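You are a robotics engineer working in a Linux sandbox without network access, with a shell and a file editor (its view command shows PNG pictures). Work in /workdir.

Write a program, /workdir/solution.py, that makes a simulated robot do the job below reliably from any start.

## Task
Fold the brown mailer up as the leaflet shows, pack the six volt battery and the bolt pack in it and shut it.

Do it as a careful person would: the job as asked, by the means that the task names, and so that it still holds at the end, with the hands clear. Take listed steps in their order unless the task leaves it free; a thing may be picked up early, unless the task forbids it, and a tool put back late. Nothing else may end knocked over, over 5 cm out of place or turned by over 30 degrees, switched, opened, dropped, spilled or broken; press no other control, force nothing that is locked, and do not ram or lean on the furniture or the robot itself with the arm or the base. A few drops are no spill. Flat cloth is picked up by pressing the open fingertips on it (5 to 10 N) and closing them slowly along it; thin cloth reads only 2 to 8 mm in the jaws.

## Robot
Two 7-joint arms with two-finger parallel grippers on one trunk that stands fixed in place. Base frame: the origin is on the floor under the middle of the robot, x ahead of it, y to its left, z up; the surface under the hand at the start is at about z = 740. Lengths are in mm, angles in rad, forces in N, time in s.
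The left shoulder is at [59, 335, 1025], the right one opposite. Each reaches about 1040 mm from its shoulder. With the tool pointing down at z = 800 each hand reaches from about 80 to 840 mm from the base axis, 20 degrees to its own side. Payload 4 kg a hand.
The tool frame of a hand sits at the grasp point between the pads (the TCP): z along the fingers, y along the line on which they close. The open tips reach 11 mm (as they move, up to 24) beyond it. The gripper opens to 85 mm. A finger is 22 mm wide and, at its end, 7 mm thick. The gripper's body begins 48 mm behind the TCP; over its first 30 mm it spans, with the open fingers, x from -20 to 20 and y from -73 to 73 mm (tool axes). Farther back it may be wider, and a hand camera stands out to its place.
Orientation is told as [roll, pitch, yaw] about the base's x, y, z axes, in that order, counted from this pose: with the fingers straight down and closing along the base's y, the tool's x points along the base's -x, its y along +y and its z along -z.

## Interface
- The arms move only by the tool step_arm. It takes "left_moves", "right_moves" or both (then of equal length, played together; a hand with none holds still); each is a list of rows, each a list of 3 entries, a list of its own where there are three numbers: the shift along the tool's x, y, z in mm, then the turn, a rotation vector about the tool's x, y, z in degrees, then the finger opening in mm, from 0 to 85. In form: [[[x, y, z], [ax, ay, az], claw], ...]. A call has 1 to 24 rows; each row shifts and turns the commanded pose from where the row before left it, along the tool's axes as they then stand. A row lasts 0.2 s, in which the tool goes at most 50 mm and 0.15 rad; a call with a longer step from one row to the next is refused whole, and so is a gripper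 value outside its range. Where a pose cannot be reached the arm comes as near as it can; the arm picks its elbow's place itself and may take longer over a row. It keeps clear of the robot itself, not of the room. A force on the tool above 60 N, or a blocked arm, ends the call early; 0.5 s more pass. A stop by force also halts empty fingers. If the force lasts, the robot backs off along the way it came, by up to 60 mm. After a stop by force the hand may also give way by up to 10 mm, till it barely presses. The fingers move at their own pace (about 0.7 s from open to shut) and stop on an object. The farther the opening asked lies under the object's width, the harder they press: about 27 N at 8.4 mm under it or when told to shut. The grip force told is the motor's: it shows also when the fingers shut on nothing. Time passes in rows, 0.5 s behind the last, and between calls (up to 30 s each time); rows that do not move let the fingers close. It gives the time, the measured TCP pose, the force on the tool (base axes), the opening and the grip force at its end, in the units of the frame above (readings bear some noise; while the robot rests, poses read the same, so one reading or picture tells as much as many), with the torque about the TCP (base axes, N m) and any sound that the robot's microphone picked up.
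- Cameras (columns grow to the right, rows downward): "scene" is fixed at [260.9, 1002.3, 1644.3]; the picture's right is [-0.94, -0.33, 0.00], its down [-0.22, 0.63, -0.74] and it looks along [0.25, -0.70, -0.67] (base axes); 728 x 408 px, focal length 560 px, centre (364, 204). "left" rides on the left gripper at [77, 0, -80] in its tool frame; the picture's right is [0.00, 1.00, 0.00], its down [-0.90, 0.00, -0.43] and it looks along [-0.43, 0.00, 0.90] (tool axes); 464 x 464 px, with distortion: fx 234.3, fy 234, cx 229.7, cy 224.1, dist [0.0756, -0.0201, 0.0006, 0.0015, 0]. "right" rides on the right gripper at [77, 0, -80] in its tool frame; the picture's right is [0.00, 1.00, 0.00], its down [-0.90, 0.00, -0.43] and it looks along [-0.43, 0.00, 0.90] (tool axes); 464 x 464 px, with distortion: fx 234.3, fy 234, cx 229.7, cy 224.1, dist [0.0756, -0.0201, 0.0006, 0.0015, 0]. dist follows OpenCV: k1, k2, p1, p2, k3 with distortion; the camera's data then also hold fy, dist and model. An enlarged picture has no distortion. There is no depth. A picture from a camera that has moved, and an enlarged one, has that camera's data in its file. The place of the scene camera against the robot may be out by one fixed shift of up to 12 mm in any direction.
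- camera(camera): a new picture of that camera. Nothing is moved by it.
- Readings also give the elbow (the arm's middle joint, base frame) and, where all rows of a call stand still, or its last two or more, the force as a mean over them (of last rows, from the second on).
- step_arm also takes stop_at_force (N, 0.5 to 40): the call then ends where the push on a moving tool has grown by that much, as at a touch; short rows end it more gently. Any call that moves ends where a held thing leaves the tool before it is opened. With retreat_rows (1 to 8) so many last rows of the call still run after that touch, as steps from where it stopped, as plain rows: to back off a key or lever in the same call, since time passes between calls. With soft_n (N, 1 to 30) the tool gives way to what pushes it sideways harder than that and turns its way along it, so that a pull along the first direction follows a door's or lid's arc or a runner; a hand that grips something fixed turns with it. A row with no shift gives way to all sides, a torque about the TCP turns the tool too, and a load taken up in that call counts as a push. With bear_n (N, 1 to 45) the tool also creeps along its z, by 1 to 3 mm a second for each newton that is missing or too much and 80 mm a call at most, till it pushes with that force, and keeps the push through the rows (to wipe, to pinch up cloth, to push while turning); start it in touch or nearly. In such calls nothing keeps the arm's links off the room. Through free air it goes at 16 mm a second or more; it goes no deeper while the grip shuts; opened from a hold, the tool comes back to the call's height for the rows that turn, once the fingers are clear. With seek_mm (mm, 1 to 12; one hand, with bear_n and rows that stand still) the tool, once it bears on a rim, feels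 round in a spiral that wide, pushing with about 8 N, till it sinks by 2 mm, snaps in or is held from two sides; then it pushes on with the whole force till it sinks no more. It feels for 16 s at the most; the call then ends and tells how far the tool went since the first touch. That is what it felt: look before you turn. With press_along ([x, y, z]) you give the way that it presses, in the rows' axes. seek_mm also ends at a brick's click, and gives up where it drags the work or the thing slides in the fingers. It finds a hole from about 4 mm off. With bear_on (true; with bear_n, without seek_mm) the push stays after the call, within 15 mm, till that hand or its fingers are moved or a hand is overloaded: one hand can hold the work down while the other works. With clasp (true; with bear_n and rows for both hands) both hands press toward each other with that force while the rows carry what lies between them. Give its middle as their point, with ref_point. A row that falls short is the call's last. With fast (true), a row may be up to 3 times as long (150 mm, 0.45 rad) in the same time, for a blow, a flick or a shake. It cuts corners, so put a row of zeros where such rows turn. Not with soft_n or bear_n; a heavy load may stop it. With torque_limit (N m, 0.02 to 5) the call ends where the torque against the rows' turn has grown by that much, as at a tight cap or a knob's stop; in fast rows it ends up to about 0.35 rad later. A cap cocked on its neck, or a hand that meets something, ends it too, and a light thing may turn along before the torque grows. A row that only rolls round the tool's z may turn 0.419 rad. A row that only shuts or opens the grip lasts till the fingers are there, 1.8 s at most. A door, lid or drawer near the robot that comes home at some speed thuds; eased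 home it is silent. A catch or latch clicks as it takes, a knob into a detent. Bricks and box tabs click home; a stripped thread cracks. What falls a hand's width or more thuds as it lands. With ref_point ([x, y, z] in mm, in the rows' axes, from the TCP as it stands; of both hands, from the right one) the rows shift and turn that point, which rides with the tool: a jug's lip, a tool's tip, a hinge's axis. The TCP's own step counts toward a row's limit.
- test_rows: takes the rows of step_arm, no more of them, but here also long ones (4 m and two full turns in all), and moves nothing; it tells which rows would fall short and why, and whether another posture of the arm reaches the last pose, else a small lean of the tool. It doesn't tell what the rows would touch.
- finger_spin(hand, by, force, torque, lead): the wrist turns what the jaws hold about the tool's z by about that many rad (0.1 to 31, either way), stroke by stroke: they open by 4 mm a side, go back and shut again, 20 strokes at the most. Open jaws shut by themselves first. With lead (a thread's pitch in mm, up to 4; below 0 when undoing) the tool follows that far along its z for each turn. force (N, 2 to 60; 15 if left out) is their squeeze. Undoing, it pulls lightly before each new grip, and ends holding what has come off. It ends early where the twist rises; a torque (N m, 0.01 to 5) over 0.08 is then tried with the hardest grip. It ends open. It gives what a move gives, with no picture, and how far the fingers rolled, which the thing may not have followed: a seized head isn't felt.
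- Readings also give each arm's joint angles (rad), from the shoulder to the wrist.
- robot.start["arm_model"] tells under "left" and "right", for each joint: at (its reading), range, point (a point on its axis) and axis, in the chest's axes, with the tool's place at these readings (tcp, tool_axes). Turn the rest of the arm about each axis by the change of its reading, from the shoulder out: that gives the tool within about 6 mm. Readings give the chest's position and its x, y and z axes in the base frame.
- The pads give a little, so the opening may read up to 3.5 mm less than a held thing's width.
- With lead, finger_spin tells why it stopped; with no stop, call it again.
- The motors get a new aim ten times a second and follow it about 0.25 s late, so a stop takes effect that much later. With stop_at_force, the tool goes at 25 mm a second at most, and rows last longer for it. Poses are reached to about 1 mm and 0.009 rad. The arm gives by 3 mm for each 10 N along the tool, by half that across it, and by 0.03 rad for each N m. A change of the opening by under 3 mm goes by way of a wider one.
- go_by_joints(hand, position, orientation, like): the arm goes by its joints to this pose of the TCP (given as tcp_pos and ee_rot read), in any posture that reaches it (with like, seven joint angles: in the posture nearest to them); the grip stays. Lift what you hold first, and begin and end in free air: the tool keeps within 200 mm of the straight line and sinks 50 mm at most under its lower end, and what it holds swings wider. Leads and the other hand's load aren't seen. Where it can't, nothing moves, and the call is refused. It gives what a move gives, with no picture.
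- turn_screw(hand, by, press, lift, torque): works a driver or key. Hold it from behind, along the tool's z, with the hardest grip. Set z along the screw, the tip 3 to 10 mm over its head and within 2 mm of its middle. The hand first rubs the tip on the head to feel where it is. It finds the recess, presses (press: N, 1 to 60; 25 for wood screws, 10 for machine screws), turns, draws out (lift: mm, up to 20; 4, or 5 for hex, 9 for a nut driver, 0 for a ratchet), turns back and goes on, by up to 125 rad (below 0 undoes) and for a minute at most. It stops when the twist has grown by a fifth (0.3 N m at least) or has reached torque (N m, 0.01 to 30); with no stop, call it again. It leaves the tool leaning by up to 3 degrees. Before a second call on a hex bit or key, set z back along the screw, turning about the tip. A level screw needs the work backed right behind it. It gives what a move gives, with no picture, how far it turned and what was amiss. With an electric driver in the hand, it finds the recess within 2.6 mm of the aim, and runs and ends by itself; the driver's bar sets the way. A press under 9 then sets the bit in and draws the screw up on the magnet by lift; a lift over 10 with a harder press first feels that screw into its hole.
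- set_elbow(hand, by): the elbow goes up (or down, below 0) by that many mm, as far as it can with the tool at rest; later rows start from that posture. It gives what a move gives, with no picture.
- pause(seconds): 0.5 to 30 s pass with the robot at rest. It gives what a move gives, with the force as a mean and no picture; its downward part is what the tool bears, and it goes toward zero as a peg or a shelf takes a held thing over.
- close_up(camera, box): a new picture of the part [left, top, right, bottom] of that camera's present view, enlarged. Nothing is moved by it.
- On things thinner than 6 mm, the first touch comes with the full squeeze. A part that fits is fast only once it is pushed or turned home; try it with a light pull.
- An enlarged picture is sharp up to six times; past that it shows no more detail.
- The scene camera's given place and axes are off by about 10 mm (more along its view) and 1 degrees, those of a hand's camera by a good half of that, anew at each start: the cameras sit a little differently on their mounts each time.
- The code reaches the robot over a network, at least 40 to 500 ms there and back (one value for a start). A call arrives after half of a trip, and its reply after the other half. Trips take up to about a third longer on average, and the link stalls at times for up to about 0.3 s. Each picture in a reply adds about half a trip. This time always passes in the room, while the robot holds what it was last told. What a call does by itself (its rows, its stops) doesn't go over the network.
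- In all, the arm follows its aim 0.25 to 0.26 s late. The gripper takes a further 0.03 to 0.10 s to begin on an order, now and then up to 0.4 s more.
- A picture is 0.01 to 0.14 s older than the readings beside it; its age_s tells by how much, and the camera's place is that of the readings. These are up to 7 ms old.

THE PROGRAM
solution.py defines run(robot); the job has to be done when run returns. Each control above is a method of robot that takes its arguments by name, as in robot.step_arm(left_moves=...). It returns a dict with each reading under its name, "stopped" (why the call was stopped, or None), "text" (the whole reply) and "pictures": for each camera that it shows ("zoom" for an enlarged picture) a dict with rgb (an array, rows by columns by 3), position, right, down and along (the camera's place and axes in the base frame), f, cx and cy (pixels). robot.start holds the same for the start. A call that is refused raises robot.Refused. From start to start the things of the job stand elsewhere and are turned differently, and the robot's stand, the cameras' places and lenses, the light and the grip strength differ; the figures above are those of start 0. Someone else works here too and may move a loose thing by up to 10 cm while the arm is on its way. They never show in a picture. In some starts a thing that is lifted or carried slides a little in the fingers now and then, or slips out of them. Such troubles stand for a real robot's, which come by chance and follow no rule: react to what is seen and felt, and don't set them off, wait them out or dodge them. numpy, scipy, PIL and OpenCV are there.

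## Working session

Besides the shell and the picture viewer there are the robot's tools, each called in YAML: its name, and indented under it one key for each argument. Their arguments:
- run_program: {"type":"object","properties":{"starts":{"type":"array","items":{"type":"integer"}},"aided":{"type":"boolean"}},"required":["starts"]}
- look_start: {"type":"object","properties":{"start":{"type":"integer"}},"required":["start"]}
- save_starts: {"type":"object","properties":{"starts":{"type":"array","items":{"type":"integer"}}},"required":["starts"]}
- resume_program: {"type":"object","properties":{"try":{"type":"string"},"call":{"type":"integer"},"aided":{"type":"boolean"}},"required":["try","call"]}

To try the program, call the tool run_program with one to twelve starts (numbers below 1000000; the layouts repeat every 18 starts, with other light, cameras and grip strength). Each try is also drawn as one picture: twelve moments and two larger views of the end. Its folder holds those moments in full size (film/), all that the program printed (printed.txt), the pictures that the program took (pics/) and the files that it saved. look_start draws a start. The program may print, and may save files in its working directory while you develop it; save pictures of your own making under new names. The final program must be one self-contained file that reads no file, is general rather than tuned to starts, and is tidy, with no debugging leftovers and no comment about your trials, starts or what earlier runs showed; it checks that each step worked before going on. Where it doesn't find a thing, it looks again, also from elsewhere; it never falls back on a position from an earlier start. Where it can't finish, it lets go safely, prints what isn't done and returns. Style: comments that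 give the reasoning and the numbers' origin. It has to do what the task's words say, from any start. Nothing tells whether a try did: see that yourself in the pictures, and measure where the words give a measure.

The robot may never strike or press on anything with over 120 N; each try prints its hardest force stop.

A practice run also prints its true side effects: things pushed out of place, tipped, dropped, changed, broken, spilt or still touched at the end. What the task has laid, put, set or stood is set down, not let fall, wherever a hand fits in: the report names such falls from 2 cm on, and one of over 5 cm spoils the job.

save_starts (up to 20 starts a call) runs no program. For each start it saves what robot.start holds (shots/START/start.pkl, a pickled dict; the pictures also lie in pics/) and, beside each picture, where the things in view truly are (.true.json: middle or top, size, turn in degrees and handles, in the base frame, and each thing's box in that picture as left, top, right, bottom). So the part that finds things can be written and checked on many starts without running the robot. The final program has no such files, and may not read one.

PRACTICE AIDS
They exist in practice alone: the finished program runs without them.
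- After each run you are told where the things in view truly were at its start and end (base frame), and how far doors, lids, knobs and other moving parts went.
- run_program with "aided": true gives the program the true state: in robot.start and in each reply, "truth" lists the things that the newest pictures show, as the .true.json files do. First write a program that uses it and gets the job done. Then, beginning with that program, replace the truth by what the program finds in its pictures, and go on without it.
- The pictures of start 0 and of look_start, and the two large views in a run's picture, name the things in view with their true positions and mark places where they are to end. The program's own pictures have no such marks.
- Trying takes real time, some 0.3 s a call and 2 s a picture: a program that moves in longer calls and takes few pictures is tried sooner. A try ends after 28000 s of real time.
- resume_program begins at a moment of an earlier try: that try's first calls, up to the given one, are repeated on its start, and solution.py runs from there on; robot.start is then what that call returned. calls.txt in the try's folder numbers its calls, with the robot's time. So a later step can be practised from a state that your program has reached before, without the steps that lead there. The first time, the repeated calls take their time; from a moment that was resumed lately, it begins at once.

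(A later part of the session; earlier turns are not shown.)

View /workdir/tmp/v.png

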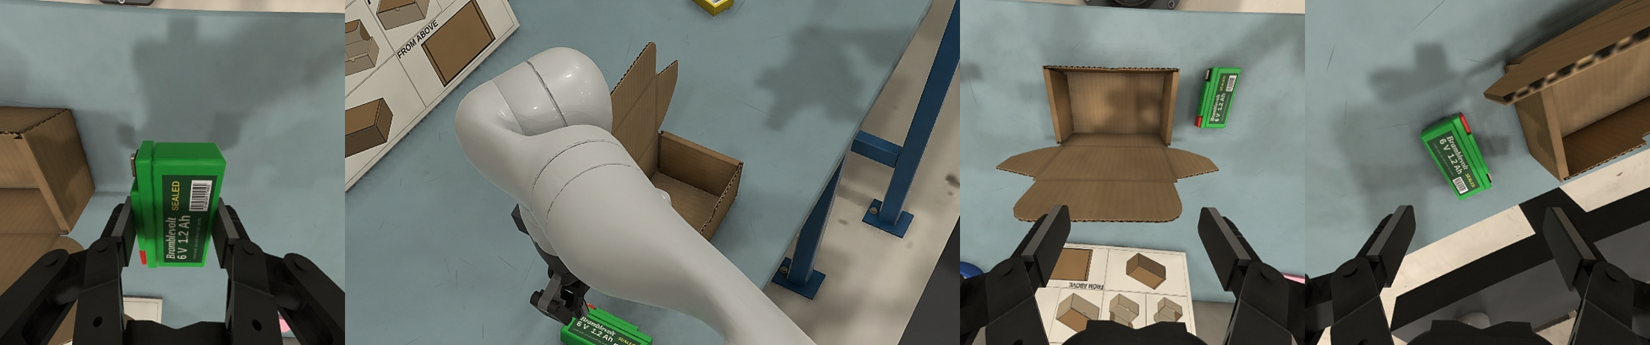

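run_program:
  starts: [3015,3016,3017,3018,3019,3020,3021,3022,3023,4001,4010,4012]

```text
start 3015: the program ran to its end; ended at 767 s after 451 calls; force stops 0; side effects: none; picture: runs/062_start3015/film.png
truly, at the start (base frame, mm): brown mailer middle [463.0, -55.0, 741.0], turned -84.0 degrees; six volt battery middle [521.0, 342.0, 752.0], turned 170.0 degrees; brown mailer inside top [467.0, -54.0, 743.0], turned -84.0 degrees; bolt pack middle [652.0, -258.0, 749.0], turned 25.0 degrees; brown mailer right outer wall middle [475.0, -182.0, 741.0], turned to -0.0 degrees (shut 90.0, open 0.0); brown mailer right back ear middle [560.0, -160.0, 741.0], turned to 0.0 degrees (shut 90.0, open 0.0); brown mailer right wall top middle [478.0, -219.0, 741.0], turned to 0.0 degrees (shut 90.0, open 0.0); brown mailer right inner wall middle [482.0, -255.0, 741.0], turned to 0.0 degrees (shut 90.0, open 0.0); brown mailer right front ear middle [387.0, -176.0, 741.0], turned to -0.0 degrees (shut 90.0, open 0.0); brown mailer back wall middle [550.0, -46.0, 741.0], turned to -0.0 degrees (shut 90.0, open 0.0); brown mailer right lid wing middle [646.0, -145.0, 741.0], turned to 0.0 degrees (shut 90.0, open 0.0); brown mailer front wall middle [375.0, -63.0, 741.0], turned to 0.0 degrees (shut 90.0, open 0.0); brown mailer lid middle [636.0, -38.0, 741.0], turned to -0.0 degrees (shut 90.0, open 0.0); brown mailer left inner wall middle [443.0, 146.0, 741.0], turned to 0.0 degrees (shut 90.0, open 0.0); brown mailer left wall top middle [447.0, 109.0, 741.0], turned to 0.0 degrees (shut 90.0, open 0.0); brown mailer left outer wall middle [450.0, 72.0, 741.0], turned to -0.0 degrees (shut 90.0, open 0.0)
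truly, at the end (base frame, mm): brown mailer middle [484.0, -6.0, 741.0], turned -88.0 degrees; brown mailer left wall top middle [481.0, 84.0, 810.0], turned to 89.5 degrees (shut 90.0, open 0.0); brown mailer right wall top middle [487.0, -97.0, 809.0], turned to 92.1 degrees (shut 90.0, open 0.0); brown mailer left outer wall middle [481.0, 87.0, 776.0], turned to 89.6 degrees (shut 90.0, open 0.0); brown mailer right outer wall middle [487.0, -100.0, 776.0], turned to 89.6 degrees (shut 90.0, open 0.0); brown mailer left inner wall middle [481.0, 80.0, 776.0], turned to 89.9 degrees (shut 90.0, open 0.0); brown mailer right inner wall middle [487.0, -93.0, 776.0], turned to 87.3 degrees (shut 90.0, open 0.0); brown mailer left lid wing middle [483.0, 74.0, 782.0], turned to 94.0 degrees (shut 90.0, open 0.0); brown mailer lid middle [484.0, -6.0, 807.0], turned to 91.4 degrees (shut 90.0, open 0.0); brown mailer back wall middle [537.0, -5.0, 776.0], turned to 91.1 degrees (shut 90.0, open 0.0); brown mailer tuck flap middle [433.0, -8.0, 774.0], turned to 88.2 degrees (shut 90.0, open 0.0); brown mailer front wall middle [430.0, -8.0, 775.0], turned to 88.9 degrees (shut 90.0, open 0.0); leaflet middle [866.0, -29.0, 873.0], turned -99.0 degrees
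truly, parts that move: brown mailer right outer wall turns from 90 (shut) to 0 (open) degrees: -0 at the start, -0.1 to 90.4 on the way, 89.6 at the end; brown mailer right back ear turns from 90 (shut) to 0 (open) degrees: 0 at the start, -36.4 to 155.9 on the way, 89.6 at the end; brown mailer right wall top turns from 90 (shut) to 0 (open) degrees: 0 at the start, 0 to 99.2 on the way, 92.1 at the end; brown mailer right inner wall turns from 90 (shut) to 0 (open) degrees: 0 at the start, 0 to 110 on the way, 87.3 at the end; brown mailer right front ear turns from 90 (shut) to 0 (open) degrees: -0 at the start, -25.2 to 160.3 on the way, 89.8 at the end; brown mailer back wall turns from 90 (shut) to 0 (open) degrees: -0 at the start, -0.3 to 150.1 on the way, 91.1 at the end; brown mailer right lid wing turns from 90 (shut) to 0 (open) degrees: 0 at the start, 0 to 161 on the way, 93 at the end; brown mailer front wall turns from 90 (shut) to 0 (open) degrees: 0 at the start, 0 to 145.7 on the way, 88.9 at the end
The mailer is folded, packed and shut.

start 3016: the program ran to its end; ended at 716 s after 449 calls; force stops 0; side effects: none; picture: runs/062_start3016/film.png
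truly, at the start (base frame, mm): brown mailer middle [431.0, 26.0, 741.0], turned -78.0 degrees; six volt battery middle [589.0, 290.0, 752.0], turned -129.0 degrees; brown mailer inside top [435.0, 26.0, 743.0], turned -78.0 degrees; bolt pack middle [550.0, -287.0, 749.0], turned 13.0 degrees; brown mailer left back ear middle [492.0, 155.0, 741.0], turned to 0.0 degrees (shut 90.0, open 0.0); brown mailer left lid wing middle [580.0, 166.0, 741.0], turned to 0.0 degrees (shut 90.0, open 0.0); brown mailer left outer wall middle [405.0, 150.0, 741.0], turned to -0.0 degrees (shut 90.0, open 0.0); brown mailer left wall top middle [397.0, 187.0, 741.0], turned to 0.0 degrees (shut 90.0, open 0.0); brown mailer left inner wall middle [390.0, 223.0, 741.0], turned to 0.0 degrees (shut 90.0, open 0.0); brown mailer back wall middle [517.0, 44.0, 741.0], turned to -0.0 degrees (shut 90.0, open 0.0); brown mailer lid middle [602.0, 61.0, 741.0], turned to -0.0 degrees (shut 90.0, open 0.0); brown mailer right wall top middle [465.0, -136.0, 741.0], turned to 0.0 degrees (shut 90.0, open 0.0); brown mailer right outer wall middle [457.0, -99.0, 741.0], turned to -0.0 degrees (shut 90.0, open 0.0); brown mailer right inner wall middle [472.0, -172.0, 741.0], turned to 0.0 degrees (shut 90.0, open 0.0); brown mailer right front ear middle [369.0, -104.0, 741.0], turned to -0.0 degrees (shut 90.0, open 0.0); brown mailer left front ear middle [323.0, 119.0, 741.0], turned to -0.0 degrees (shut 90.0, open 0.0)
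truly, at the end (base frame, mm): brown mailer middle [482.0, -6.0, 741.0], turned -88.0 degrees; brown mailer left wall top middle [480.0, 84.0, 810.0], turned to 88.2 degrees (shut 90.0, open 0.0); brown mailer right wall top middle [485.0, -96.0, 809.0], turned to 90.9 degrees (shut 90.0, open 0.0); brown mailer left outer wall middle [480.0, 88.0, 776.0], turned to 89.6 degrees (shut 90.0, open 0.0); brown mailer right outer wall middle [485.0, -99.0, 776.0], turned to 89.6 degrees (shut 90.0, open 0.0); brown mailer left inner wall middle [480.0, 80.0, 776.0], turned to 91.2 degrees (shut 90.0, open 0.0); brown mailer left front ear middle [448.0, 83.0, 776.0], turned to 89.5 degrees (shut 90.0, open 0.0); brown mailer right front ear middle [452.0, -97.0, 776.0], turned to 89.7 degrees (shut 90.0, open 0.0); brown mailer right inner wall middle [484.0, -92.0, 776.0], turned to 88.4 degrees (shut 90.0, open 0.0); brown mailer right lid wing middle [486.0, -88.0, 782.0], turned to 90.8 degrees (shut 90.0, open 0.0); brown mailer lid middle [482.0, -6.0, 807.0], turned to 91.3 degrees (shut 90.0, open 0.0); brown mailer back wall middle [535.0, -5.0, 776.0], turned to 91.1 degrees (shut 90.0, open 0.0); brown mailer tuck flap middle [431.0, -7.0, 774.0], turned to 88.2 degrees (shut 90.0, open 0.0); brown mailer front wall middle [426.0, -7.0, 775.0], turned to 86.4 degrees (shut 90.0, open 0.0); leaflet middle [877.0, 26.0, 873.0], turned -80.0 degrees
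truly, parts that move: brown mailer left back ear turns from 90 (shut) to 0 (open) degrees: 0 at the start, -27.9 to 161.4 on the way, 89.5 at the end; brown mailer left lid wing turns from 90 (shut) to 0 (open) degrees: 0 at the start, 0 to 166.8 on the way, 96.8 at the end; brown mailer left outer wall turns from 90 (shut) to 0 (open) degrees: -0 at the start, -2.5 to 90.4 on the way, 89.6 at the end; brown mailer left wall top turns from 90 (shut) to 0 (open) degrees: 0 at the start, -0.9 to 92.8 on the way, 88.2 at the end; brown mailer left inner wall turns from 90 (shut) to 0 (open) degrees: 0 at the start, 0 to 109.7 on the way, 91.2 at the end; brown mailer back wall turns from 90 (shut) to 0 (open) degrees: -0 at the start, -0.3 to 148.3 on the way, 91.1 at the end; brown mailer lid turns from 90 (shut) to 0 (open) degrees: -0 at the start, -4.2 to 91.4 on the way, 91.3 at the end; brown mailer right wall top turns from 90 (shut) to 0 (open) degrees: 0 at the start, 0 to 93.1 on the way, 90.9 at the end
The mailer is folded, packed and shut.

start 3017: the program ran to its end; ended at 730 s after 443 calls; force stops 0; side effects: none; picture: runs/062_start3017/film.png
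truly, at the start (base frame, mm): brown mailer middle [444.0, -45.0, 741.0], turned -127.0 degrees; six volt battery middle [568.0, 390.0, 752.0], turned -52.0 degrees; brown mailer inside top [447.0, -48.0, 743.0], turned -127.0 degrees; bolt pack middle [381.0, -338.0, 749.0], turned -175.0 degrees; brown mailer left inner wall middle [564.0, 116.0, 741.0], turned to 0.0 degrees (shut 90.0, open 0.0); brown mailer left wall top middle [542.0, 87.0, 741.0], turned to 0.0 degrees (shut 90.0, open 0.0); brown mailer right lid wing middle [520.0, -235.0, 741.0], turned to 0.0 degrees (shut 90.0, open 0.0); brown mailer left outer wall middle [520.0, 57.0, 741.0], turned to -0.0 degrees (shut 90.0, open 0.0); brown mailer left front ear middle [442.0, 98.0, 741.0], turned to -0.0 degrees (shut 90.0, open 0.0); brown mailer right back ear middle [445.0, -188.0, 741.0], turned to 0.0 degrees (shut 90.0, open 0.0); brown mailer left back ear middle [581.0, -6.0, 741.0], turned to 0.0 degrees (shut 90.0, open 0.0); brown mailer right wall top middle [345.0, -178.0, 741.0], turned to 0.0 degrees (shut 90.0, open 0.0); brown mailer right outer wall middle [368.0, -148.0, 741.0], turned to -0.0 degrees (shut 90.0, open 0.0); brown mailer right inner wall middle [323.0, -207.0, 741.0], turned to 0.0 degrees (shut 90.0, open 0.0); brown mailer lid middle [584.0, -149.0, 741.0], turned to -0.0 degrees (shut 90.0, open 0.0); brown mailer back wall middle [514.0, -98.0, 741.0], turned to -0.0 degrees (shut 90.0, open 0.0)
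truly, at the end (base frame, mm): brown mailer middle [487.0, -5.0, 741.0], turned -90.0 degrees; brown mailer left wall top middle [486.0, 85.0, 810.0], turned to 86.5 degrees (shut 90.0, open 0.0); brown mailer right wall top middle [488.0, -95.0, 809.0], turned to 92.1 degrees (shut 90.0, open 0.0); brown mailer left outer wall middle [486.0, 89.0, 776.0], turned to 89.6 degrees (shut 90.0, open 0.0); brown mailer right outer wall middle [488.0, -98.0, 776.0], turned to 89.6 degrees (shut 90.0, open 0.0); brown mailer left front ear middle [455.0, 85.0, 775.0], turned to 89.5 degrees (shut 90.0, open 0.0); brown mailer left inner wall middle [486.0, 82.0, 776.0], turned to 92.9 degrees (shut 90.0, open 0.0); brown mailer left lid wing middle [488.0, 77.0, 782.0], turned to 90.4 degrees (shut 90.0, open 0.0); brown mailer right inner wall middle [488.0, -91.0, 776.0], turned to 87.3 degrees (shut 90.0, open 0.0); brown mailer lid middle [487.0, -5.0, 807.0], turned to 91.3 degrees (shut 90.0, open 0.0); brown mailer tuck flap middle [435.0, -5.0, 775.0], turned to 88.3 degrees (shut 90.0, open 0.0); brown mailer back wall middle [540.0, -4.0, 776.0], turned to 91.1 degrees (shut 90.0, open 0.0); brown mailer front wall middle [432.0, -5.0, 775.0], turned to 88.5 degrees (shut 90.0, open 0.0); leaflet middle [810.0, -61.0, 873.0], turned -91.0 degrees; masking tape middle [860.0, -440.0, 752.0], turned -78.0 degrees
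truly, parts that move: brown mailer left inner wall turns from 90 (shut) to 0 (open) degrees: 0 at the start, 0 to 109 on the way, 92.9 at the end; brown mailer left wall top turns from 90 (shut) to 0 (open) degrees: 0 at the start, -0.9 to 91.8 on the way, 86.5 at the end; brown mailer right lid wing turns from 90 (shut) to 0 (open) degrees: 0 at the start, 0 to 158 on the way, 92.3 at the end; brown mailer left outer wall turns from 90 (shut) to 0 (open) degrees: -0 at the start, -2.8 to 90.4 on the way, 89.6 at the end; brown mailer left front ear turns from 90 (shut) to 0 (open) degrees: -0 at the start, -25.9 to 156 on the way, 89.5 at the end; brown mailer right back ear turns from 90 (shut) to 0 (open) degrees: 0 at the start, -34.5 to 156.9 on the way, 89.9 at the end; brown mailer left back ear turns from 90 (shut) to 0 (open) degrees: 0 at the start, -34.5 to 157 on the way, 89.5 at the end; brown mailer right wall top turns from 90 (shut) to 0 (open) degrees: 0 at the start, 0 to 99.1 on the way, 92.1 at the end
The mailer is folded, packed and shut.

start 3018: the program ran to its end; ended at 893 s after 439 calls; force stops 0; side effects: none; picture: runs/062_start3018/film.png
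truly, at the start (base frame, mm): brown mailer middle [428.0, 70.0, 741.0], turned -70.0 degrees; six volt battery middle [514.0, 437.0, 752.0], turned -26.0 degrees; brown mailer inside top [431.0, 71.0, 743.0], turned -70.0 degrees; bolt pack middle [583.0, -198.0, 749.0], turned 75.0 degrees; brown mailer right inner wall middle [497.0, -119.0, 741.0], turned to 0.0 degrees (shut 90.0, open 0.0); brown mailer right wall top middle [485.0, -85.0, 741.0], turned to 0.0 degrees (shut 90.0, open 0.0); brown mailer right outer wall middle [472.0, -50.0, 741.0], turned to -0.0 degrees (shut 90.0, open 0.0); brown mailer left inner wall middle [358.0, 259.0, 741.0], turned to 0.0 degrees (shut 90.0, open 0.0); brown mailer left back ear middle [470.0, 207.0, 741.0], turned to 0.0 degrees (shut 90.0, open 0.0); brown mailer left wall top middle [371.0, 225.0, 741.0], turned to 0.0 degrees (shut 90.0, open 0.0); brown mailer right back ear middle [548.0, -7.0, 741.0], turned to 0.0 degrees (shut 90.0, open 0.0); brown mailer right front ear middle [386.0, -67.0, 741.0], turned to -0.0 degrees (shut 90.0, open 0.0); brown mailer left outer wall middle [384.0, 190.0, 741.0], turned to -0.0 degrees (shut 90.0, open 0.0); brown mailer left lid wing middle [554.0, 231.0, 741.0], turned to 0.0 degrees (shut 90.0, open 0.0); brown mailer right lid wing middle [628.0, 29.0, 741.0], turned to 0.0 degrees (shut 90.0, open 0.0); brown mailer left front ear middle [307.0, 147.0, 741.0], turned to -0.0 degrees (shut 90.0, open 0.0)
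truly, at the end (base frame, mm): brown mailer middle [487.0, -7.0, 741.0], turned -86.0 degrees; brown mailer left wall top middle [481.0, 83.0, 809.0], turned to 91.5 degrees (shut 90.0, open 0.0); brown mailer right wall top middle [493.0, -97.0, 809.0], turned to 90.7 degrees (shut 90.0, open 0.0); brown mailer left outer wall middle [481.0, 86.0, 776.0], turned to 89.6 degrees (shut 90.0, open 0.0); brown mailer right outer wall middle [493.0, -100.0, 776.0], turned to 89.6 degrees (shut 90.0, open 0.0); brown mailer right front ear middle [462.0, -99.0, 775.0], turned to 89.8 degrees (shut 90.0, open 0.0); brown mailer left inner wall middle [481.0, 79.0, 776.0], turned to 87.9 degrees (shut 90.0, open 0.0); brown mailer right inner wall middle [493.0, -93.0, 776.0], turned to 88.7 degrees (shut 90.0, open 0.0); brown mailer left front ear middle [450.0, 81.0, 775.0], turned to 89.5 degrees (shut 90.0, open 0.0); brown mailer left lid wing middle [483.0, 73.0, 782.0], turned to 94.1 degrees (shut 90.0, open 0.0); brown mailer right lid wing middle [494.0, -87.0, 782.0], turned to 94.3 degrees (shut 90.0, open 0.0); brown mailer lid middle [487.0, -7.0, 807.0], turned to 91.3 degrees (shut 90.0, open 0.0); brown mailer back wall middle [540.0, -3.0, 776.0], turned to 91.1 degrees (shut 90.0, open 0.0); brown mailer tuck flap middle [436.0, -11.0, 775.0], turned to 88.3 degrees (shut 90.0, open 0.0); brown mailer front wall middle [432.0, -11.0, 775.0], turned to 87.6 degrees (shut 90.0, open 0.0); leaflet middle [863.0, 39.0, 873.0], turned -104.0 degrees
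truly, parts that move: brown mailer right inner wall turns from 90 (shut) to 0 (open) degrees: 0 at the start, 0 to 99.4 on the way, 88.7 at the end; brown mailer right wall top turns from 90 (shut) to 0 (open) degrees: 0 at the start, 0 to 97.8 on the way, 90.7 at the end; brown mailer right outer wall turns from 90 (shut) to 0 (open) degrees: -0 at the start, -0.1 to 90.4 on the way, 89.6 at the end; brown mailer left inner wall turns from 90 (shut) to 0 (open) degrees: 0 at the start, 0 to 104.2 on the way, 87.9 at the end; brown mailer left back ear turns from 90 (shut) to 0 (open) degrees: 0 at the start, -37.7 to 156.7 on the way, 89.5 at the end; brown mailer left wall top turns from 90 (shut) to 0 (open) degrees: 0 at the start, -1.2 to 98.1 on the way, 91.5 at the end; brown mailer right back ear turns from 90 (shut) to 0 (open) degrees: 0 at the start, -37.7 to 156.8 on the way, 89.9 at the end; brown mailer right front ear turns from 90 (shut) to 0 (open) degrees: -0 at the start, -25.2 to 159.8 on the way, 89.8 at the end
The mailer is folded, packed and shut.

start 3019: the program ran to its end; ended at 763 s after 448 calls; force stops 0; side effects: none; picture: runs/062_start3019/film.png
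truly, at the start (base frame, mm): brown mailer middle [509.0, -38.0, 741.0], turned -27.0 degrees; six volt battery middle [420.0, 260.0, 752.0], turned 86.0 degrees; brown mailer inside top [511.0, -35.0, 743.0], turned -27.0 degrees; bolt pack middle [681.0, -382.0, 749.0], turned 10.0 degrees; brown mailer right front ear middle [572.0, -167.0, 741.0], turned to -0.0 degrees (shut 90.0, open 0.0); brown mailer right wall top middle [656.0, -113.0, 741.0], turned to 0.0 degrees (shut 90.0, open 0.0); brown mailer front wall middle [470.0, -116.0, 741.0], turned to 0.0 degrees (shut 90.0, open 0.0); brown mailer right outer wall middle [623.0, -96.0, 741.0], turned to -0.0 degrees (shut 90.0, open 0.0); brown mailer right inner wall middle [689.0, -129.0, 741.0], turned to 0.0 degrees (shut 90.0, open 0.0); brown mailer left back ear middle [447.0, 90.0, 741.0], turned to 0.0 degrees (shut 90.0, open 0.0); brown mailer left lid wing middle [492.0, 166.0, 741.0], turned to 0.0 degrees (shut 90.0, open 0.0); brown mailer left outer wall middle [396.0, 19.0, 741.0], turned to -0.0 degrees (shut 90.0, open 0.0); brown mailer left wall top middle [362.0, 36.0, 741.0], turned to 0.0 degrees (shut 90.0, open 0.0); brown mailer left inner wall middle [329.0, 53.0, 741.0], turned to 0.0 degrees (shut 90.0, open 0.0); brown mailer right back ear middle [650.0, -12.0, 741.0], turned to 0.0 degrees (shut 90.0, open 0.0); brown mailer back wall middle [549.0, 40.0, 741.0], turned to -0.0 degrees (shut 90.0, open 0.0)
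truly, at the end (base frame, mm): brown mailer middle [486.0, -10.0, 741.0], turned -87.0 degrees; brown mailer left wall top middle [481.0, 80.0, 810.0], turned to 82.2 degrees (shut 90.0, open 0.0); brown mailer right wall top middle [490.0, -100.0, 809.0], turned to 92.2 degrees (shut 90.0, open 0.0); brown mailer left outer wall middle [481.0, 83.0, 776.0], turned to 89.6 degrees (shut 90.0, open 0.0); brown mailer right outer wall middle [490.0, -103.0, 776.0], turned to 89.6 degrees (shut 90.0, open 0.0); brown mailer right front ear middle [459.0, -101.0, 775.0], turned to 89.9 degrees (shut 90.0, open 0.0); brown mailer left inner wall middle [482.0, 76.0, 777.0], turned to 97.1 degrees (shut 90.0, open 0.0); brown mailer right inner wall middle [490.0, -96.0, 776.0], turned to 87.2 degrees (shut 90.0, open 0.0); brown mailer left front ear middle [450.0, 79.0, 775.0], turned to 89.5 degrees (shut 90.0, open 0.0); brown mailer left lid wing middle [483.0, 71.0, 782.0], turned to 93.5 degrees (shut 90.0, open 0.0); brown mailer right lid wing middle [491.0, -90.0, 782.0], turned to 94.8 degrees (shut 90.0, open 0.0); brown mailer lid middle [486.0, -10.0, 807.0], turned to 91.3 degrees (shut 90.0, open 0.0); brown mailer tuck flap middle [434.0, -12.0, 774.0], turned to 88.3 degrees (shut 90.0, open 0.0); brown mailer front wall middle [430.0, -13.0, 775.0], turned to 87.3 degrees (shut 90.0, open 0.0); brown mailer back wall middle [539.0, -7.0, 776.0], turned to 91.1 degrees (shut 90.0, open 0.0)
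truly, parts that move: brown mailer right front ear turns from 90 (shut) to 0 (open) degrees: -0 at the start, -24.1 to 161 on the way, 89.9 at the end; brown mailer right wall top turns from 90 (shut) to 0 (open) degrees: 0 at the start, 0 to 99.4 on the way, 92.2 at the end; brown mailer front wall turns from 90 (shut) to 0 (open) degrees: 0 at the start, 0 to 145.3 on the way, 87.3 at the end; brown mailer right outer wall turns from 90 (shut) to 0 (open) degrees: -0 at the start, -0 to 90.4 on the way, 89.6 at the end; brown mailer right inner wall turns from 90 (shut) to 0 (open) degrees: 0 at the start, 0 to 109.2 on the way, 87.2 at the end; brown mailer left back ear turns from 90 (shut) to 0 (open) degrees: 0 at the start, -27.8 to 158 on the way, 89.5 at the end; brown mailer left lid wing turns from 90 (shut) to 0 (open) degrees: 0 at the start, 0 to 160.2 on the way, 93.5 at the end; brown mailer left outer wall turns from 90 (shut) to 0 (open) degrees: -0 at the start, -2.2 to 90.4 on the way, 89.6 at the end
The mailer is folded, packed and shut.

start 3020: the program ran to its end; ended at 792 s after 441 calls; force stops 0; side effects: none; picture: runs/062_start3020/film.png
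truly, at the start (base frame, mm): brown mailer middle [422.0, 74.0, 741.0], turned -173.0 degrees; six volt battery middle [314.0, 368.0, 752.0], turned 53.0 degrees; brown mailer inside top [422.0, 70.0, 743.0], turned -173.0 degrees; bolt pack middle [382.0, -329.0, 749.0], turned -57.0 degrees; brown mailer left front ear middle [525.0, 174.0, 741.0], turned to -0.0 degrees (shut 90.0, open 0.0); brown mailer left lid wing middle [549.0, -86.0, 741.0], turned to 0.0 degrees (shut 90.0, open 0.0); brown mailer lid middle [443.0, -99.0, 741.0], turned to -0.0 degrees (shut 90.0, open 0.0); brown mailer left back ear middle [545.0, 2.0, 741.0], turned to 0.0 degrees (shut 90.0, open 0.0); brown mailer left wall top middle [585.0, 94.0, 741.0], turned to 0.0 degrees (shut 90.0, open 0.0); brown mailer tuck flap middle [452.0, -181.0, 741.0], turned to -0.0 degrees (shut 90.0, open 0.0); brown mailer left outer wall middle [548.0, 89.0, 741.0], turned to -0.0 degrees (shut 90.0, open 0.0); brown mailer left inner wall middle [622.0, 98.0, 741.0], turned to 0.0 degrees (shut 90.0, open 0.0); brown mailer back wall middle [432.0, -13.0, 741.0], turned to -0.0 degrees (shut 90.0, open 0.0); brown mailer front wall middle [411.0, 161.0, 741.0], turned to 0.0 degrees (shut 90.0, open 0.0); leaflet middle [761.0, 90.0, 873.0], turned -95.0 degrees; brown mailer right lid wing middle [336.0, -112.0, 741.0], turned to 0.0 degrees (shut 90.0, open 0.0)
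truly, at the end (base frame, mm): brown mailer middle [445.0, -3.0, 741.0], turned -90.0 degrees; brown mailer left wall top middle [446.0, 87.0, 809.0], turned to 92.1 degrees (shut 90.0, open 0.0); brown mailer right wall top middle [444.0, -93.0, 809.0], turned to 92.7 degrees (shut 90.0, open 0.0); brown mailer left outer wall middle [446.0, 91.0, 776.0], turned to 89.6 degrees (shut 90.0, open 0.0); brown mailer right outer wall middle [444.0, -96.0, 776.0], turned to 89.6 degrees (shut 90.0, open 0.0); brown mailer left inner wall middle [446.0, 84.0, 776.0], turned to 87.3 degrees (shut 90.0, open 0.0); brown mailer left lid wing middle [447.0, 77.0, 782.0], turned to 94.4 degrees (shut 90.0, open 0.0); brown mailer right front ear middle [414.0, -93.0, 775.0], turned to 89.8 degrees (shut 90.0, open 0.0); brown mailer right inner wall middle [445.0, -89.0, 776.0], turned to 86.7 degrees (shut 90.0, open 0.0); brown mailer right lid wing middle [446.0, -83.0, 782.0], turned to 93.2 degrees (shut 90.0, open 0.0); brown mailer lid middle [445.0, -3.0, 807.0], turned to 91.3 degrees (shut 90.0, open 0.0); brown mailer tuck flap middle [394.0, -2.0, 775.0], turned to 88.3 degrees (shut 90.0, open 0.0); brown mailer front wall middle [390.0, -2.0, 775.0], turned to 88.8 degrees (shut 90.0, open 0.0); brown mailer back wall middle [498.0, -3.0, 776.0], turned to 91.1 degrees (shut 90.0, open 0.0); leaflet middle [761.0, 90.0, 873.0], turned -95.0 degrees; masking tape middle [810.0, -390.0, 752.0], turned -78.0 degrees
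truly, parts that move: brown mailer left front ear turns from 90 (shut) to 0 (open) degrees: -0 at the start, -27.9 to 159.1 on the way, 89.5 at the end; brown mailer left lid wing turns from 90 (shut) to 0 (open) degrees: 0 at the start, 0 to 163.5 on the way, 94.4 at the end; brown mailer lid turns from 90 (shut) to 0 (open) degrees: -0 at the start, -3.7 to 91.4 on the way, 91.3 at the end; brown mailer left back ear turns from 90 (shut) to 0 (open) degrees: 0 at the start, -46.7 to 164 on the way, 89.5 at the end; brown mailer left wall top turns from 90 (shut) to 0 (open) degrees: 0 at the start, -0.9 to 98.2 on the way, 92.1 at the end; brown mailer tuck flap turns from 90 (shut) to 0 (open) degrees: -0 at the start, -0 to 120 on the way, 88.3 at the end; brown mailer left outer wall turns from 90 (shut) to 0 (open) degrees: -0 at the start, -2.4 to 90.5 on the way, 89.6 at the end; brown mailer left inner wall turns from 90 (shut) to 0 (open) degrees: 0 at the start, 0 to 106.9 on the way, 87.3 at the end
The mailer is folded, packed and shut.

start 3021: the program ran to its end; ended at 688 s after 439 calls; force stops 0; side effects: none; picture: runs/062_start3021/film.png
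truly, at the start (base frame, mm): brown mailer middle [485.0, 98.0, 741.0], turned -164.0 degrees; six volt battery middle [531.0, 325.0, 752.0], turned 2.0 degrees; brown mailer inside top [486.0, 94.0, 743.0], turned -164.0 degrees; bolt pack middle [579.0, -325.0, 749.0], turned -10.0 degrees; brown mailer tuck flap middle [557.0, -149.0, 741.0], turned to -0.0 degrees (shut 90.0, open 0.0); brown mailer right lid wing middle [430.0, -100.0, 741.0], turned to 0.0 degrees (shut 90.0, open 0.0); brown mailer lid middle [533.0, -70.0, 741.0], turned to -0.0 degrees (shut 90.0, open 0.0); brown mailer front wall middle [460.0, 182.0, 741.0], turned to 0.0 degrees (shut 90.0, open 0.0); brown mailer left front ear middle [570.0, 213.0, 741.0], turned to -0.0 degrees (shut 90.0, open 0.0); brown mailer right front ear middle [351.0, 149.0, 741.0], turned to -0.0 degrees (shut 90.0, open 0.0); brown mailer left lid wing middle [636.0, -40.0, 741.0], turned to 0.0 degrees (shut 90.0, open 0.0); brown mailer right back ear middle [400.0, -17.0, 741.0], turned to 0.0 degrees (shut 90.0, open 0.0); brown mailer back wall middle [509.0, 13.0, 741.0], turned to -0.0 degrees (shut 90.0, open 0.0); brown mailer left outer wall middle [607.0, 133.0, 741.0], turned to -0.0 degrees (shut 90.0, open 0.0); brown mailer left wall top middle [643.0, 144.0, 741.0], turned to 0.0 degrees (shut 90.0, open 0.0); brown mailer right outer wall middle [362.0, 62.0, 741.0], turned to -0.0 degrees (shut 90.0, open 0.0)
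truly, at the end (base frame, mm): brown mailer middle [491.0, -7.0, 741.0], turned -88.0 degrees; brown mailer left wall top middle [488.0, 83.0, 809.0], turned to 91.0 degrees (shut 90.0, open 0.0); brown mailer right wall top middle [494.0, -97.0, 809.0], turned to 92.3 degrees (shut 90.0, open 0.0); brown mailer left outer wall middle [488.0, 87.0, 776.0], turned to 89.6 degrees (shut 90.0, open 0.0); brown mailer right outer wall middle [495.0, -100.0, 776.0], turned to 89.6 degrees (shut 90.0, open 0.0); brown mailer right front ear middle [464.0, -98.0, 774.0], turned to 90.0 degrees (shut 90.0, open 0.0); brown mailer left inner wall middle [489.0, 80.0, 776.0], turned to 88.4 degrees (shut 90.0, open 0.0); brown mailer right inner wall middle [494.0, -93.0, 776.0], turned to 87.1 degrees (shut 90.0, open 0.0); brown mailer left front ear middle [458.0, 82.0, 774.0], turned to 89.5 degrees (shut 90.0, open 0.0); brown mailer left lid wing middle [490.0, 74.0, 782.0], turned to 92.9 degrees (shut 90.0, open 0.0); brown mailer right lid wing middle [496.0, -87.0, 782.0], turned to 93.7 degrees (shut 90.0, open 0.0); brown mailer lid middle [492.0, -7.0, 807.0], turned to 91.3 degrees (shut 90.0, open 0.0); brown mailer back wall middle [545.0, -5.0, 776.0], turned to 91.1 degrees (shut 90.0, open 0.0); brown mailer tuck flap middle [440.0, -8.0, 774.0], turned to 88.3 degrees (shut 90.0, open 0.0); brown mailer front wall middle [437.0, -9.0, 775.0], turned to 89.1 degrees (shut 90.0, open 0.0); leaflet middle [846.0, 111.0, 873.0], turned -77.0 degrees
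truly, parts that move: brown mailer tuck flap turns from 90 (shut) to 0 (open) degrees: -0 at the start, -0 to 115.6 on the way, 88.3 at the end; brown mailer right lid wing turns from 90 (shut) to 0 (open) degrees: 0 at the start, 0 to 161.6 on the way, 93.7 at the end; brown mailer lid turns from 90 (shut) to 0 (open) degrees: -0 at the start, -3.7 to 91.4 on the way, 91.3 at the end; brown mailer front wall turns from 90 (shut) to 0 (open) degrees: 0 at the start, 0 to 145.5 on the way, 89.1 at the end; brown mailer left front ear turns from 90 (shut) to 0 (open) degrees: -0 at the start, -24.7 to 160.3 on the way, 89.5 at the end; brown mailer right front ear turns from 90 (shut) to 0 (open) degrees: -0 at the start, -24.7 to 158.6 on the way, 90 at the end; brown mailer left lid wing turns from 90 (shut) to 0 (open) degrees: 0 at the start, 0 to 160.6 on the way, 92.9 at the end; brown mailer right back ear turns from 90 (shut) to 0 (open) degrees: 0 at the start, -44.6 to 157.7 on the way, 90 at the end
The mailer is folded, packed and shut.

start 3022: the program ran to its end; ended at 921 s after 448 calls; force stops 0; side effects: none; picture: runs/062_start3022/film.png
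truly, at the start (base frame, mm): brown mailer middle [631.0, -3.0, 741.0], turned 59.0 degrees; six volt battery middle [450.0, 389.0, 752.0], turned -122.0 degrees; brown mailer inside top [627.0, -1.0, 743.0], turned 59.0 degrees; bolt pack middle [654.0, -236.0, 749.0], turned 133.0 degrees; brown mailer right lid wing middle [536.0, 178.0, 741.0], turned to 0.0 degrees (shut 90.0, open 0.0); brown mailer lid middle [481.0, 86.0, 741.0], turned to -0.0 degrees (shut 90.0, open 0.0); brown mailer tuck flap middle [410.0, 128.0, 741.0], turned to -0.0 degrees (shut 90.0, open 0.0); brown mailer right back ear middle [615.0, 139.0, 741.0], turned to 0.0 degrees (shut 90.0, open 0.0); brown mailer back wall middle [555.0, 42.0, 741.0], turned to -0.0 degrees (shut 90.0, open 0.0); brown mailer left inner wall middle [528.0, -177.0, 741.0], turned to 0.0 degrees (shut 90.0, open 0.0); brown mailer right outer wall middle [696.0, 106.0, 741.0], turned to -0.0 degrees (shut 90.0, open 0.0); brown mailer left wall top middle [546.0, -145.0, 741.0], turned to 0.0 degrees (shut 90.0, open 0.0); brown mailer right wall top middle [715.0, 138.0, 741.0], turned to 0.0 degrees (shut 90.0, open 0.0); brown mailer left lid wing middle [426.0, -6.0, 741.0], turned to 0.0 degrees (shut 90.0, open 0.0); brown mailer left back ear middle [498.0, -57.0, 741.0], turned to 0.0 degrees (shut 90.0, open 0.0); brown mailer right inner wall middle [734.0, 170.0, 741.0], turned to 0.0 degrees (shut 90.0, open 0.0)
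truly, at the end (base frame, mm): brown mailer middle [487.0, -6.0, 741.0], turned -86.0 degrees; brown mailer right wall top middle [493.0, -95.0, 809.0], turned to 92.3 degrees (shut 90.0, open 0.0); brown mailer left wall top middle [480.0, 84.0, 810.0], turned to 88.1 degrees (shut 90.0, open 0.0); brown mailer right outer wall middle [494.0, -99.0, 776.0], turned to 89.6 degrees (shut 90.0, open 0.0); brown mailer left outer wall middle [480.0, 88.0, 776.0], turned to 89.6 degrees (shut 90.0, open 0.0); brown mailer right inner wall middle [493.0, -92.0, 776.0], turned to 87.1 degrees (shut 90.0, open 0.0); brown mailer left inner wall middle [481.0, 81.0, 776.0], turned to 91.3 degrees (shut 90.0, open 0.0); brown mailer left lid wing middle [483.0, 75.0, 782.0], turned to 92.2 degrees (shut 90.0, open 0.0); brown mailer left front ear middle [450.0, 82.0, 775.0], turned to 89.5 degrees (shut 90.0, open 0.0); brown mailer lid middle [487.0, -6.0, 807.0], turned to 91.3 degrees (shut 90.0, open 0.0); brown mailer tuck flap middle [436.0, -9.0, 775.0], turned to 88.3 degrees (shut 90.0, open 0.0); brown mailer front wall middle [432.0, -9.0, 775.0], turned to 88.5 degrees (shut 90.0, open 0.0); brown mailer back wall middle [540.0, -2.0, 776.0], turned to 91.1 degrees (shut 90.0, open 0.0)
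truly, parts that move: brown mailer right lid wing turns from 90 (shut) to 0 (open) degrees: 0 at the start, 0 to 164.6 on the way, 93.2 at the end; brown mailer lid turns from 90 (shut) to 0 (open) degrees: -0 at the start, -3.8 to 91.4 on the way, 91.3 at the end; brown mailer tuck flap turns from 90 (shut) to 0 (open) degrees: -0 at the start, -0.8 to 112.8 on the way, 88.3 at the end; brown mailer right back ear turns from 90 (shut) to 0 (open) degrees: 0 at the start, -38.3 to 152.2 on the way, 89.6 at the end; brown mailer back wall turns from 90 (shut) to 0 (open) degrees: -0 at the start, -0.3 to 150.6 on the way, 91.1 at the end; brown mailer left inner wall turns from 90 (shut) to 0 (open) degrees: 0 at the start, 0 to 109.3 on the way, 91.3 at the end; brown mailer right outer wall turns from 90 (shut) to 0 (open) degrees: -0 at the start, -0.2 to 90.4 on the way, 89.6 at the end; brown mailer left wall top turns from 90 (shut) to 0 (open) degrees: 0 at the start, -0.8 to 98.5 on the way, 88.1 at the end
The mailer is folded, packed and shut.

start 3023: the program ran to its end; ended at 771 s after 440 calls; force stops 0; side effects: none; picture: runs/062_start3023/film.png
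truly, at the start (base frame, mm): brown mailer middle [527.0, -59.0, 741.0], turned -117.0 degrees; six volt battery middle [675.0, 338.0, 752.0], turned -2.0 degrees; brown mailer inside top [531.0, -61.0, 743.0], turned -117.0 degrees; bolt pack middle [578.0, -372.0, 749.0], turned 127.0 degrees; brown mailer right back ear middle [552.0, -200.0, 741.0], turned to 0.0 degrees (shut 90.0, open 0.0); brown mailer right lid wing middle [632.0, -235.0, 741.0], turned to 0.0 degrees (shut 90.0, open 0.0); brown mailer right inner wall middle [434.0, -238.0, 741.0], turned to 0.0 degrees (shut 90.0, open 0.0); brown mailer right wall top middle [451.0, -206.0, 741.0], turned to 0.0 degrees (shut 90.0, open 0.0); brown mailer right outer wall middle [468.0, -173.0, 741.0], turned to -0.0 degrees (shut 90.0, open 0.0); brown mailer lid middle [682.0, -140.0, 741.0], turned to -0.0 degrees (shut 90.0, open 0.0); brown mailer back wall middle [605.0, -100.0, 741.0], turned to -0.0 degrees (shut 90.0, open 0.0); brown mailer tuck flap middle [755.0, -178.0, 741.0], turned to -0.0 degrees (shut 90.0, open 0.0); brown mailer right front ear middle [398.0, -121.0, 741.0], turned to -0.0 degrees (shut 90.0, open 0.0); brown mailer front wall middle [449.0, -19.0, 741.0], turned to 0.0 degrees (shut 90.0, open 0.0); brown mailer left lid wing middle [731.0, -45.0, 741.0], turned to 0.0 degrees (shut 90.0, open 0.0); brown mailer left back ear middle [656.0, 2.0, 741.0], turned to 0.0 degrees (shut 90.0, open 0.0)
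truly, at the end (base frame, mm): brown mailer middle [495.0, -5.0, 741.0], turned -90.0 degrees; brown mailer right wall top middle [494.0, -96.0, 809.0], turned to 92.3 degrees (shut 90.0, open 0.0); brown mailer left wall top middle [496.0, 85.0, 809.0], turned to 90.9 degrees (shut 90.0, open 0.0); brown mailer right outer wall middle [494.0, -99.0, 776.0], turned to 89.6 degrees (shut 90.0, open 0.0); brown mailer left outer wall middle [496.0, 88.0, 776.0], turned to 89.6 degrees (shut 90.0, open 0.0); brown mailer right inner wall middle [494.0, -92.0, 776.0], turned to 87.0 degrees (shut 90.0, open 0.0); brown mailer left front ear middle [465.0, 85.0, 774.0], turned to 89.5 degrees (shut 90.0, open 0.0); brown mailer left inner wall middle [495.0, 81.0, 776.0], turned to 88.5 degrees (shut 90.0, open 0.0); brown mailer right lid wing middle [496.0, -85.0, 782.0], turned to 95.7 degrees (shut 90.0, open 0.0); brown mailer left lid wing middle [497.0, 74.0, 782.0], turned to 94.9 degrees (shut 90.0, open 0.0); brown mailer lid middle [495.0, -5.0, 807.0], turned to 91.4 degrees (shut 90.0, open 0.0); brown mailer back wall middle [548.0, -6.0, 776.0], turned to 91.1 degrees (shut 90.0, open 0.0); brown mailer tuck flap middle [443.0, -5.0, 774.0], turned to 88.3 degrees (shut 90.0, open 0.0); brown mailer front wall middle [440.0, -5.0, 775.0], turned to 89.0 degrees (shut 90.0, open 0.0); leaflet middle [914.0, -135.0, 873.0], turned -85.0 degrees
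truly, parts that move: brown mailer right back ear turns from 90 (shut) to 0 (open) degrees: 0 at the start, -43.2 to 159.2 on the way, 90 at the end; brown mailer right lid wing turns from 90 (shut) to 0 (open) degrees: 0 at the start, 0 to 166 on the way, 95.7 at the end; brown mailer right inner wall turns from 90 (shut) to 0 (open) degrees: 0 at the start, 0 to 109.5 on the way, 87 at the end; brown mailer right wall top turns from 90 (shut) to 0 (open) degrees: 0 at the start, 0 to 97.5 on the way, 92.3 at the end; brown mailer right outer wall turns from 90 (shut) to 0 (open) degrees: -0 at the start, -0.2 to 90.4 on the way, 89.6 at the end; brown mailer lid turns from 90 (shut) to 0 (open) degrees: -0 at the start, -4.5 to 91.4 on the way, 91.4 at the end; brown mailer back wall turns from 90 (shut) to 0 (open) degrees: -0 at the start, -0.4 to 151.8 on the way, 91.1 at the end; brown mailer tuck flap turns from 90 (shut) to 0 (open) degrees: -0 at the start, -0.1 to 113.7 on the way, 88.3 at the end
The mailer is folded, packed and shut.

start 4001: the program ran to its end; ended at 753 s after 451 calls; force stops 0; side effects: none; picture: runs/062_start4001/film.png
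truly, at the start (base frame, mm): brown mailer middle [347.0, 9.0, 741.0], turned -78.0 degrees; six volt battery middle [414.0, 269.0, 752.0], turned -146.0 degrees; brown mailer inside top [351.0, 10.0, 743.0], turned -78.0 degrees; bolt pack middle [533.0, -317.0, 749.0], turned 25.0 degrees; brown mailer left lid wing middle [496.0, 149.0, 741.0], turned to 0.0 degrees (shut 90.0, open 0.0); brown mailer left back ear middle [408.0, 138.0, 741.0], turned to 0.0 degrees (shut 90.0, open 0.0); brown mailer lid middle [518.0, 44.0, 741.0], turned to -0.0 degrees (shut 90.0, open 0.0); brown mailer tuck flap middle [599.0, 61.0, 741.0], turned to -0.0 degrees (shut 90.0, open 0.0); brown mailer back wall middle [433.0, 27.0, 741.0], turned to -0.0 degrees (shut 90.0, open 0.0); brown mailer right inner wall middle [388.0, -189.0, 741.0], turned to 0.0 degrees (shut 90.0, open 0.0); brown mailer right wall top middle [381.0, -153.0, 741.0], turned to 0.0 degrees (shut 90.0, open 0.0); leaflet middle [764.0, 44.0, 873.0], turned -97.0 degrees; brown mailer left outer wall middle [321.0, 134.0, 741.0], turned to -0.0 degrees (shut 90.0, open 0.0); brown mailer left wall top middle [313.0, 170.0, 741.0], turned to 0.0 degrees (shut 90.0, open 0.0); brown mailer right back ear middle [455.0, -85.0, 741.0], turned to 0.0 degrees (shut 90.0, open 0.0); brown mailer left inner wall middle [306.0, 206.0, 741.0], turned to 0.0 degrees (shut 90.0, open 0.0)
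truly, at the end (base frame, mm): brown mailer middle [450.0, 5.0, 741.0], turned -90.0 degrees; brown mailer left wall top middle [450.0, 95.0, 810.0], turned to 89.9 degrees (shut 90.0, open 0.0); brown mailer right wall top middle [451.0, -85.0, 809.0], turned to 90.4 degrees (shut 90.0, open 0.0); brown mailer left outer wall middle [450.0, 99.0, 776.0], turned to 89.6 degrees (shut 90.0, open 0.0); brown mailer right outer wall middle [451.0, -89.0, 776.0], turned to 89.6 degrees (shut 90.0, open 0.0); brown mailer left inner wall middle [450.0, 91.0, 776.0], turned to 89.5 degrees (shut 90.0, open 0.0); brown mailer right inner wall middle [451.0, -81.0, 776.0], turned to 89.0 degrees (shut 90.0, open 0.0); brown mailer left lid wing middle [452.0, 85.0, 782.0], turned to 94.7 degrees (shut 90.0, open 0.0); brown mailer lid middle [451.0, 5.0, 807.0], turned to 91.3 degrees (shut 90.0, open 0.0); brown mailer tuck flap middle [399.0, 5.0, 774.0], turned to 88.3 degrees (shut 90.0, open 0.0); brown mailer front wall middle [396.0, 5.0, 775.0], turned to 89.2 degrees (shut 90.0, open 0.0); brown mailer back wall middle [504.0, 5.0, 776.0], turned to 91.1 degrees (shut 90.0, open 0.0); leaflet middle [764.0, 44.0, 873.0], turned -97.0 degrees; sticky notes middle [800.0, 390.0, 745.0], turned -99.0 degrees
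truly, parts that move: brown mailer left lid wing turns from 90 (shut) to 0 (open) degrees: 0 at the start, 0 to 163.6 on the way, 94.7 at the end; brown mailer left back ear turns from 90 (shut) to 0 (open) degrees: 0 at the start, -41.3 to 159.2 on the way, 89.5 at the end; brown mailer lid turns from 90 (shut) to 0 (open) degrees: -0 at the start, -3.5 to 91.4 on the way, 91.3 at the end; brown mailer tuck flap turns from 90 (shut) to 0 (open) degrees: -0 at the start, -0 to 114.7 on the way, 88.3 at the end; brown mailer back wall turns from 90 (shut) to 0 (open) degrees: -0 at the start, -0.3 to 151.3 on the way, 91.1 at the end; brown mailer right inner wall turns from 90 (shut) to 0 (open) degrees: 0 at the start, 0 to 109.7 on the way, 89 at the end; brown mailer right wall top turns from 90 (shut) to 0 (open) degrees: 0 at the start, 0 to 98 on the way, 90.4 at the end; brown mailer left outer wall turns from 90 (shut) to 0 (open) degrees: -0 at the start, -1.7 to 90.4 on the way, 89.6 at the end
The mailer is folded, packed and shut.

start 4010: the program ran to its end; ended at 691 s after 441 calls; force stops 0; side effects: none; picture: runs/062_start4010/film.png
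truly, at the start (base frame, mm): brown mailer middle [422.0, 74.0, 741.0], turned -173.0 degrees; six volt battery middle [314.0, 368.0, 752.0], turned 53.0 degrees; brown mailer inside top [422.0, 70.0, 743.0], turned -173.0 degrees; bolt pack middle [382.0, -329.0, 749.0], turned -57.0 degrees; brown mailer left front ear middle [525.0, 174.0, 741.0], turned to -0.0 degrees (shut 90.0, open 0.0); brown mailer lid middle [443.0, -99.0, 741.0], turned to -0.0 degrees (shut 90.0, open 0.0); brown mailer tuck flap middle [452.0, -181.0, 741.0], turned to -0.0 degrees (shut 90.0, open 0.0); brown mailer back wall middle [432.0, -13.0, 741.0], turned to -0.0 degrees (shut 90.0, open 0.0); brown mailer left lid wing middle [549.0, -86.0, 741.0], turned to 0.0 degrees (shut 90.0, open 0.0); brown mailer right lid wing middle [336.0, -112.0, 741.0], turned to 0.0 degrees (shut 90.0, open 0.0); brown mailer front wall middle [411.0, 161.0, 741.0], turned to 0.0 degrees (shut 90.0, open 0.0); brown mailer left back ear middle [545.0, 2.0, 741.0], turned to 0.0 degrees (shut 90.0, open 0.0); brown mailer right back ear middle [319.0, -25.0, 741.0], turned to 0.0 degrees (shut 90.0, open 0.0); brown mailer left wall top middle [585.0, 94.0, 741.0], turned to 0.0 degrees (shut 90.0, open 0.0); brown mailer left outer wall middle [548.0, 89.0, 741.0], turned to -0.0 degrees (shut 90.0, open 0.0); brown mailer left inner wall middle [622.0, 98.0, 741.0], turned to 0.0 degrees (shut 90.0, open 0.0)
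truly, at the end (base frame, mm): brown mailer middle [443.0, -8.0, 741.0], turned -86.0 degrees; brown mailer right wall top middle [450.0, -98.0, 809.0], turned to 92.5 degrees (shut 90.0, open 0.0); brown mailer left wall top middle [437.0, 82.0, 809.0], turned to 91.4 degrees (shut 90.0, open 0.0); brown mailer right outer wall middle [450.0, -102.0, 776.0], turned to 89.6 degrees (shut 90.0, open 0.0); brown mailer left outer wall middle [437.0, 85.0, 776.0], turned to 89.6 degrees (shut 90.0, open 0.0); brown mailer right inner wall middle [449.0, -94.0, 776.0], turned to 86.9 degrees (shut 90.0, open 0.0); brown mailer left inner wall middle [437.0, 78.0, 776.0], turned to 88.0 degrees (shut 90.0, open 0.0); brown mailer left lid wing middle [439.0, 72.0, 782.0], turned to 93.0 degrees (shut 90.0, open 0.0); brown mailer lid middle [443.0, -8.0, 807.0], turned to 91.4 degrees (shut 90.0, open 0.0); brown mailer tuck flap middle [392.0, -12.0, 774.0], turned to 88.3 degrees (shut 90.0, open 0.0); brown mailer front wall middle [389.0, -12.0, 775.0], turned to 89.0 degrees (shut 90.0, open 0.0); brown mailer back wall middle [496.0, -4.0, 776.0], turned to 91.1 degrees (shut 90.0, open 0.0); leaflet middle [761.0, 90.0, 873.0], turned -95.0 degrees; masking tape middle [810.0, -390.0, 752.0], turned -78.0 degrees
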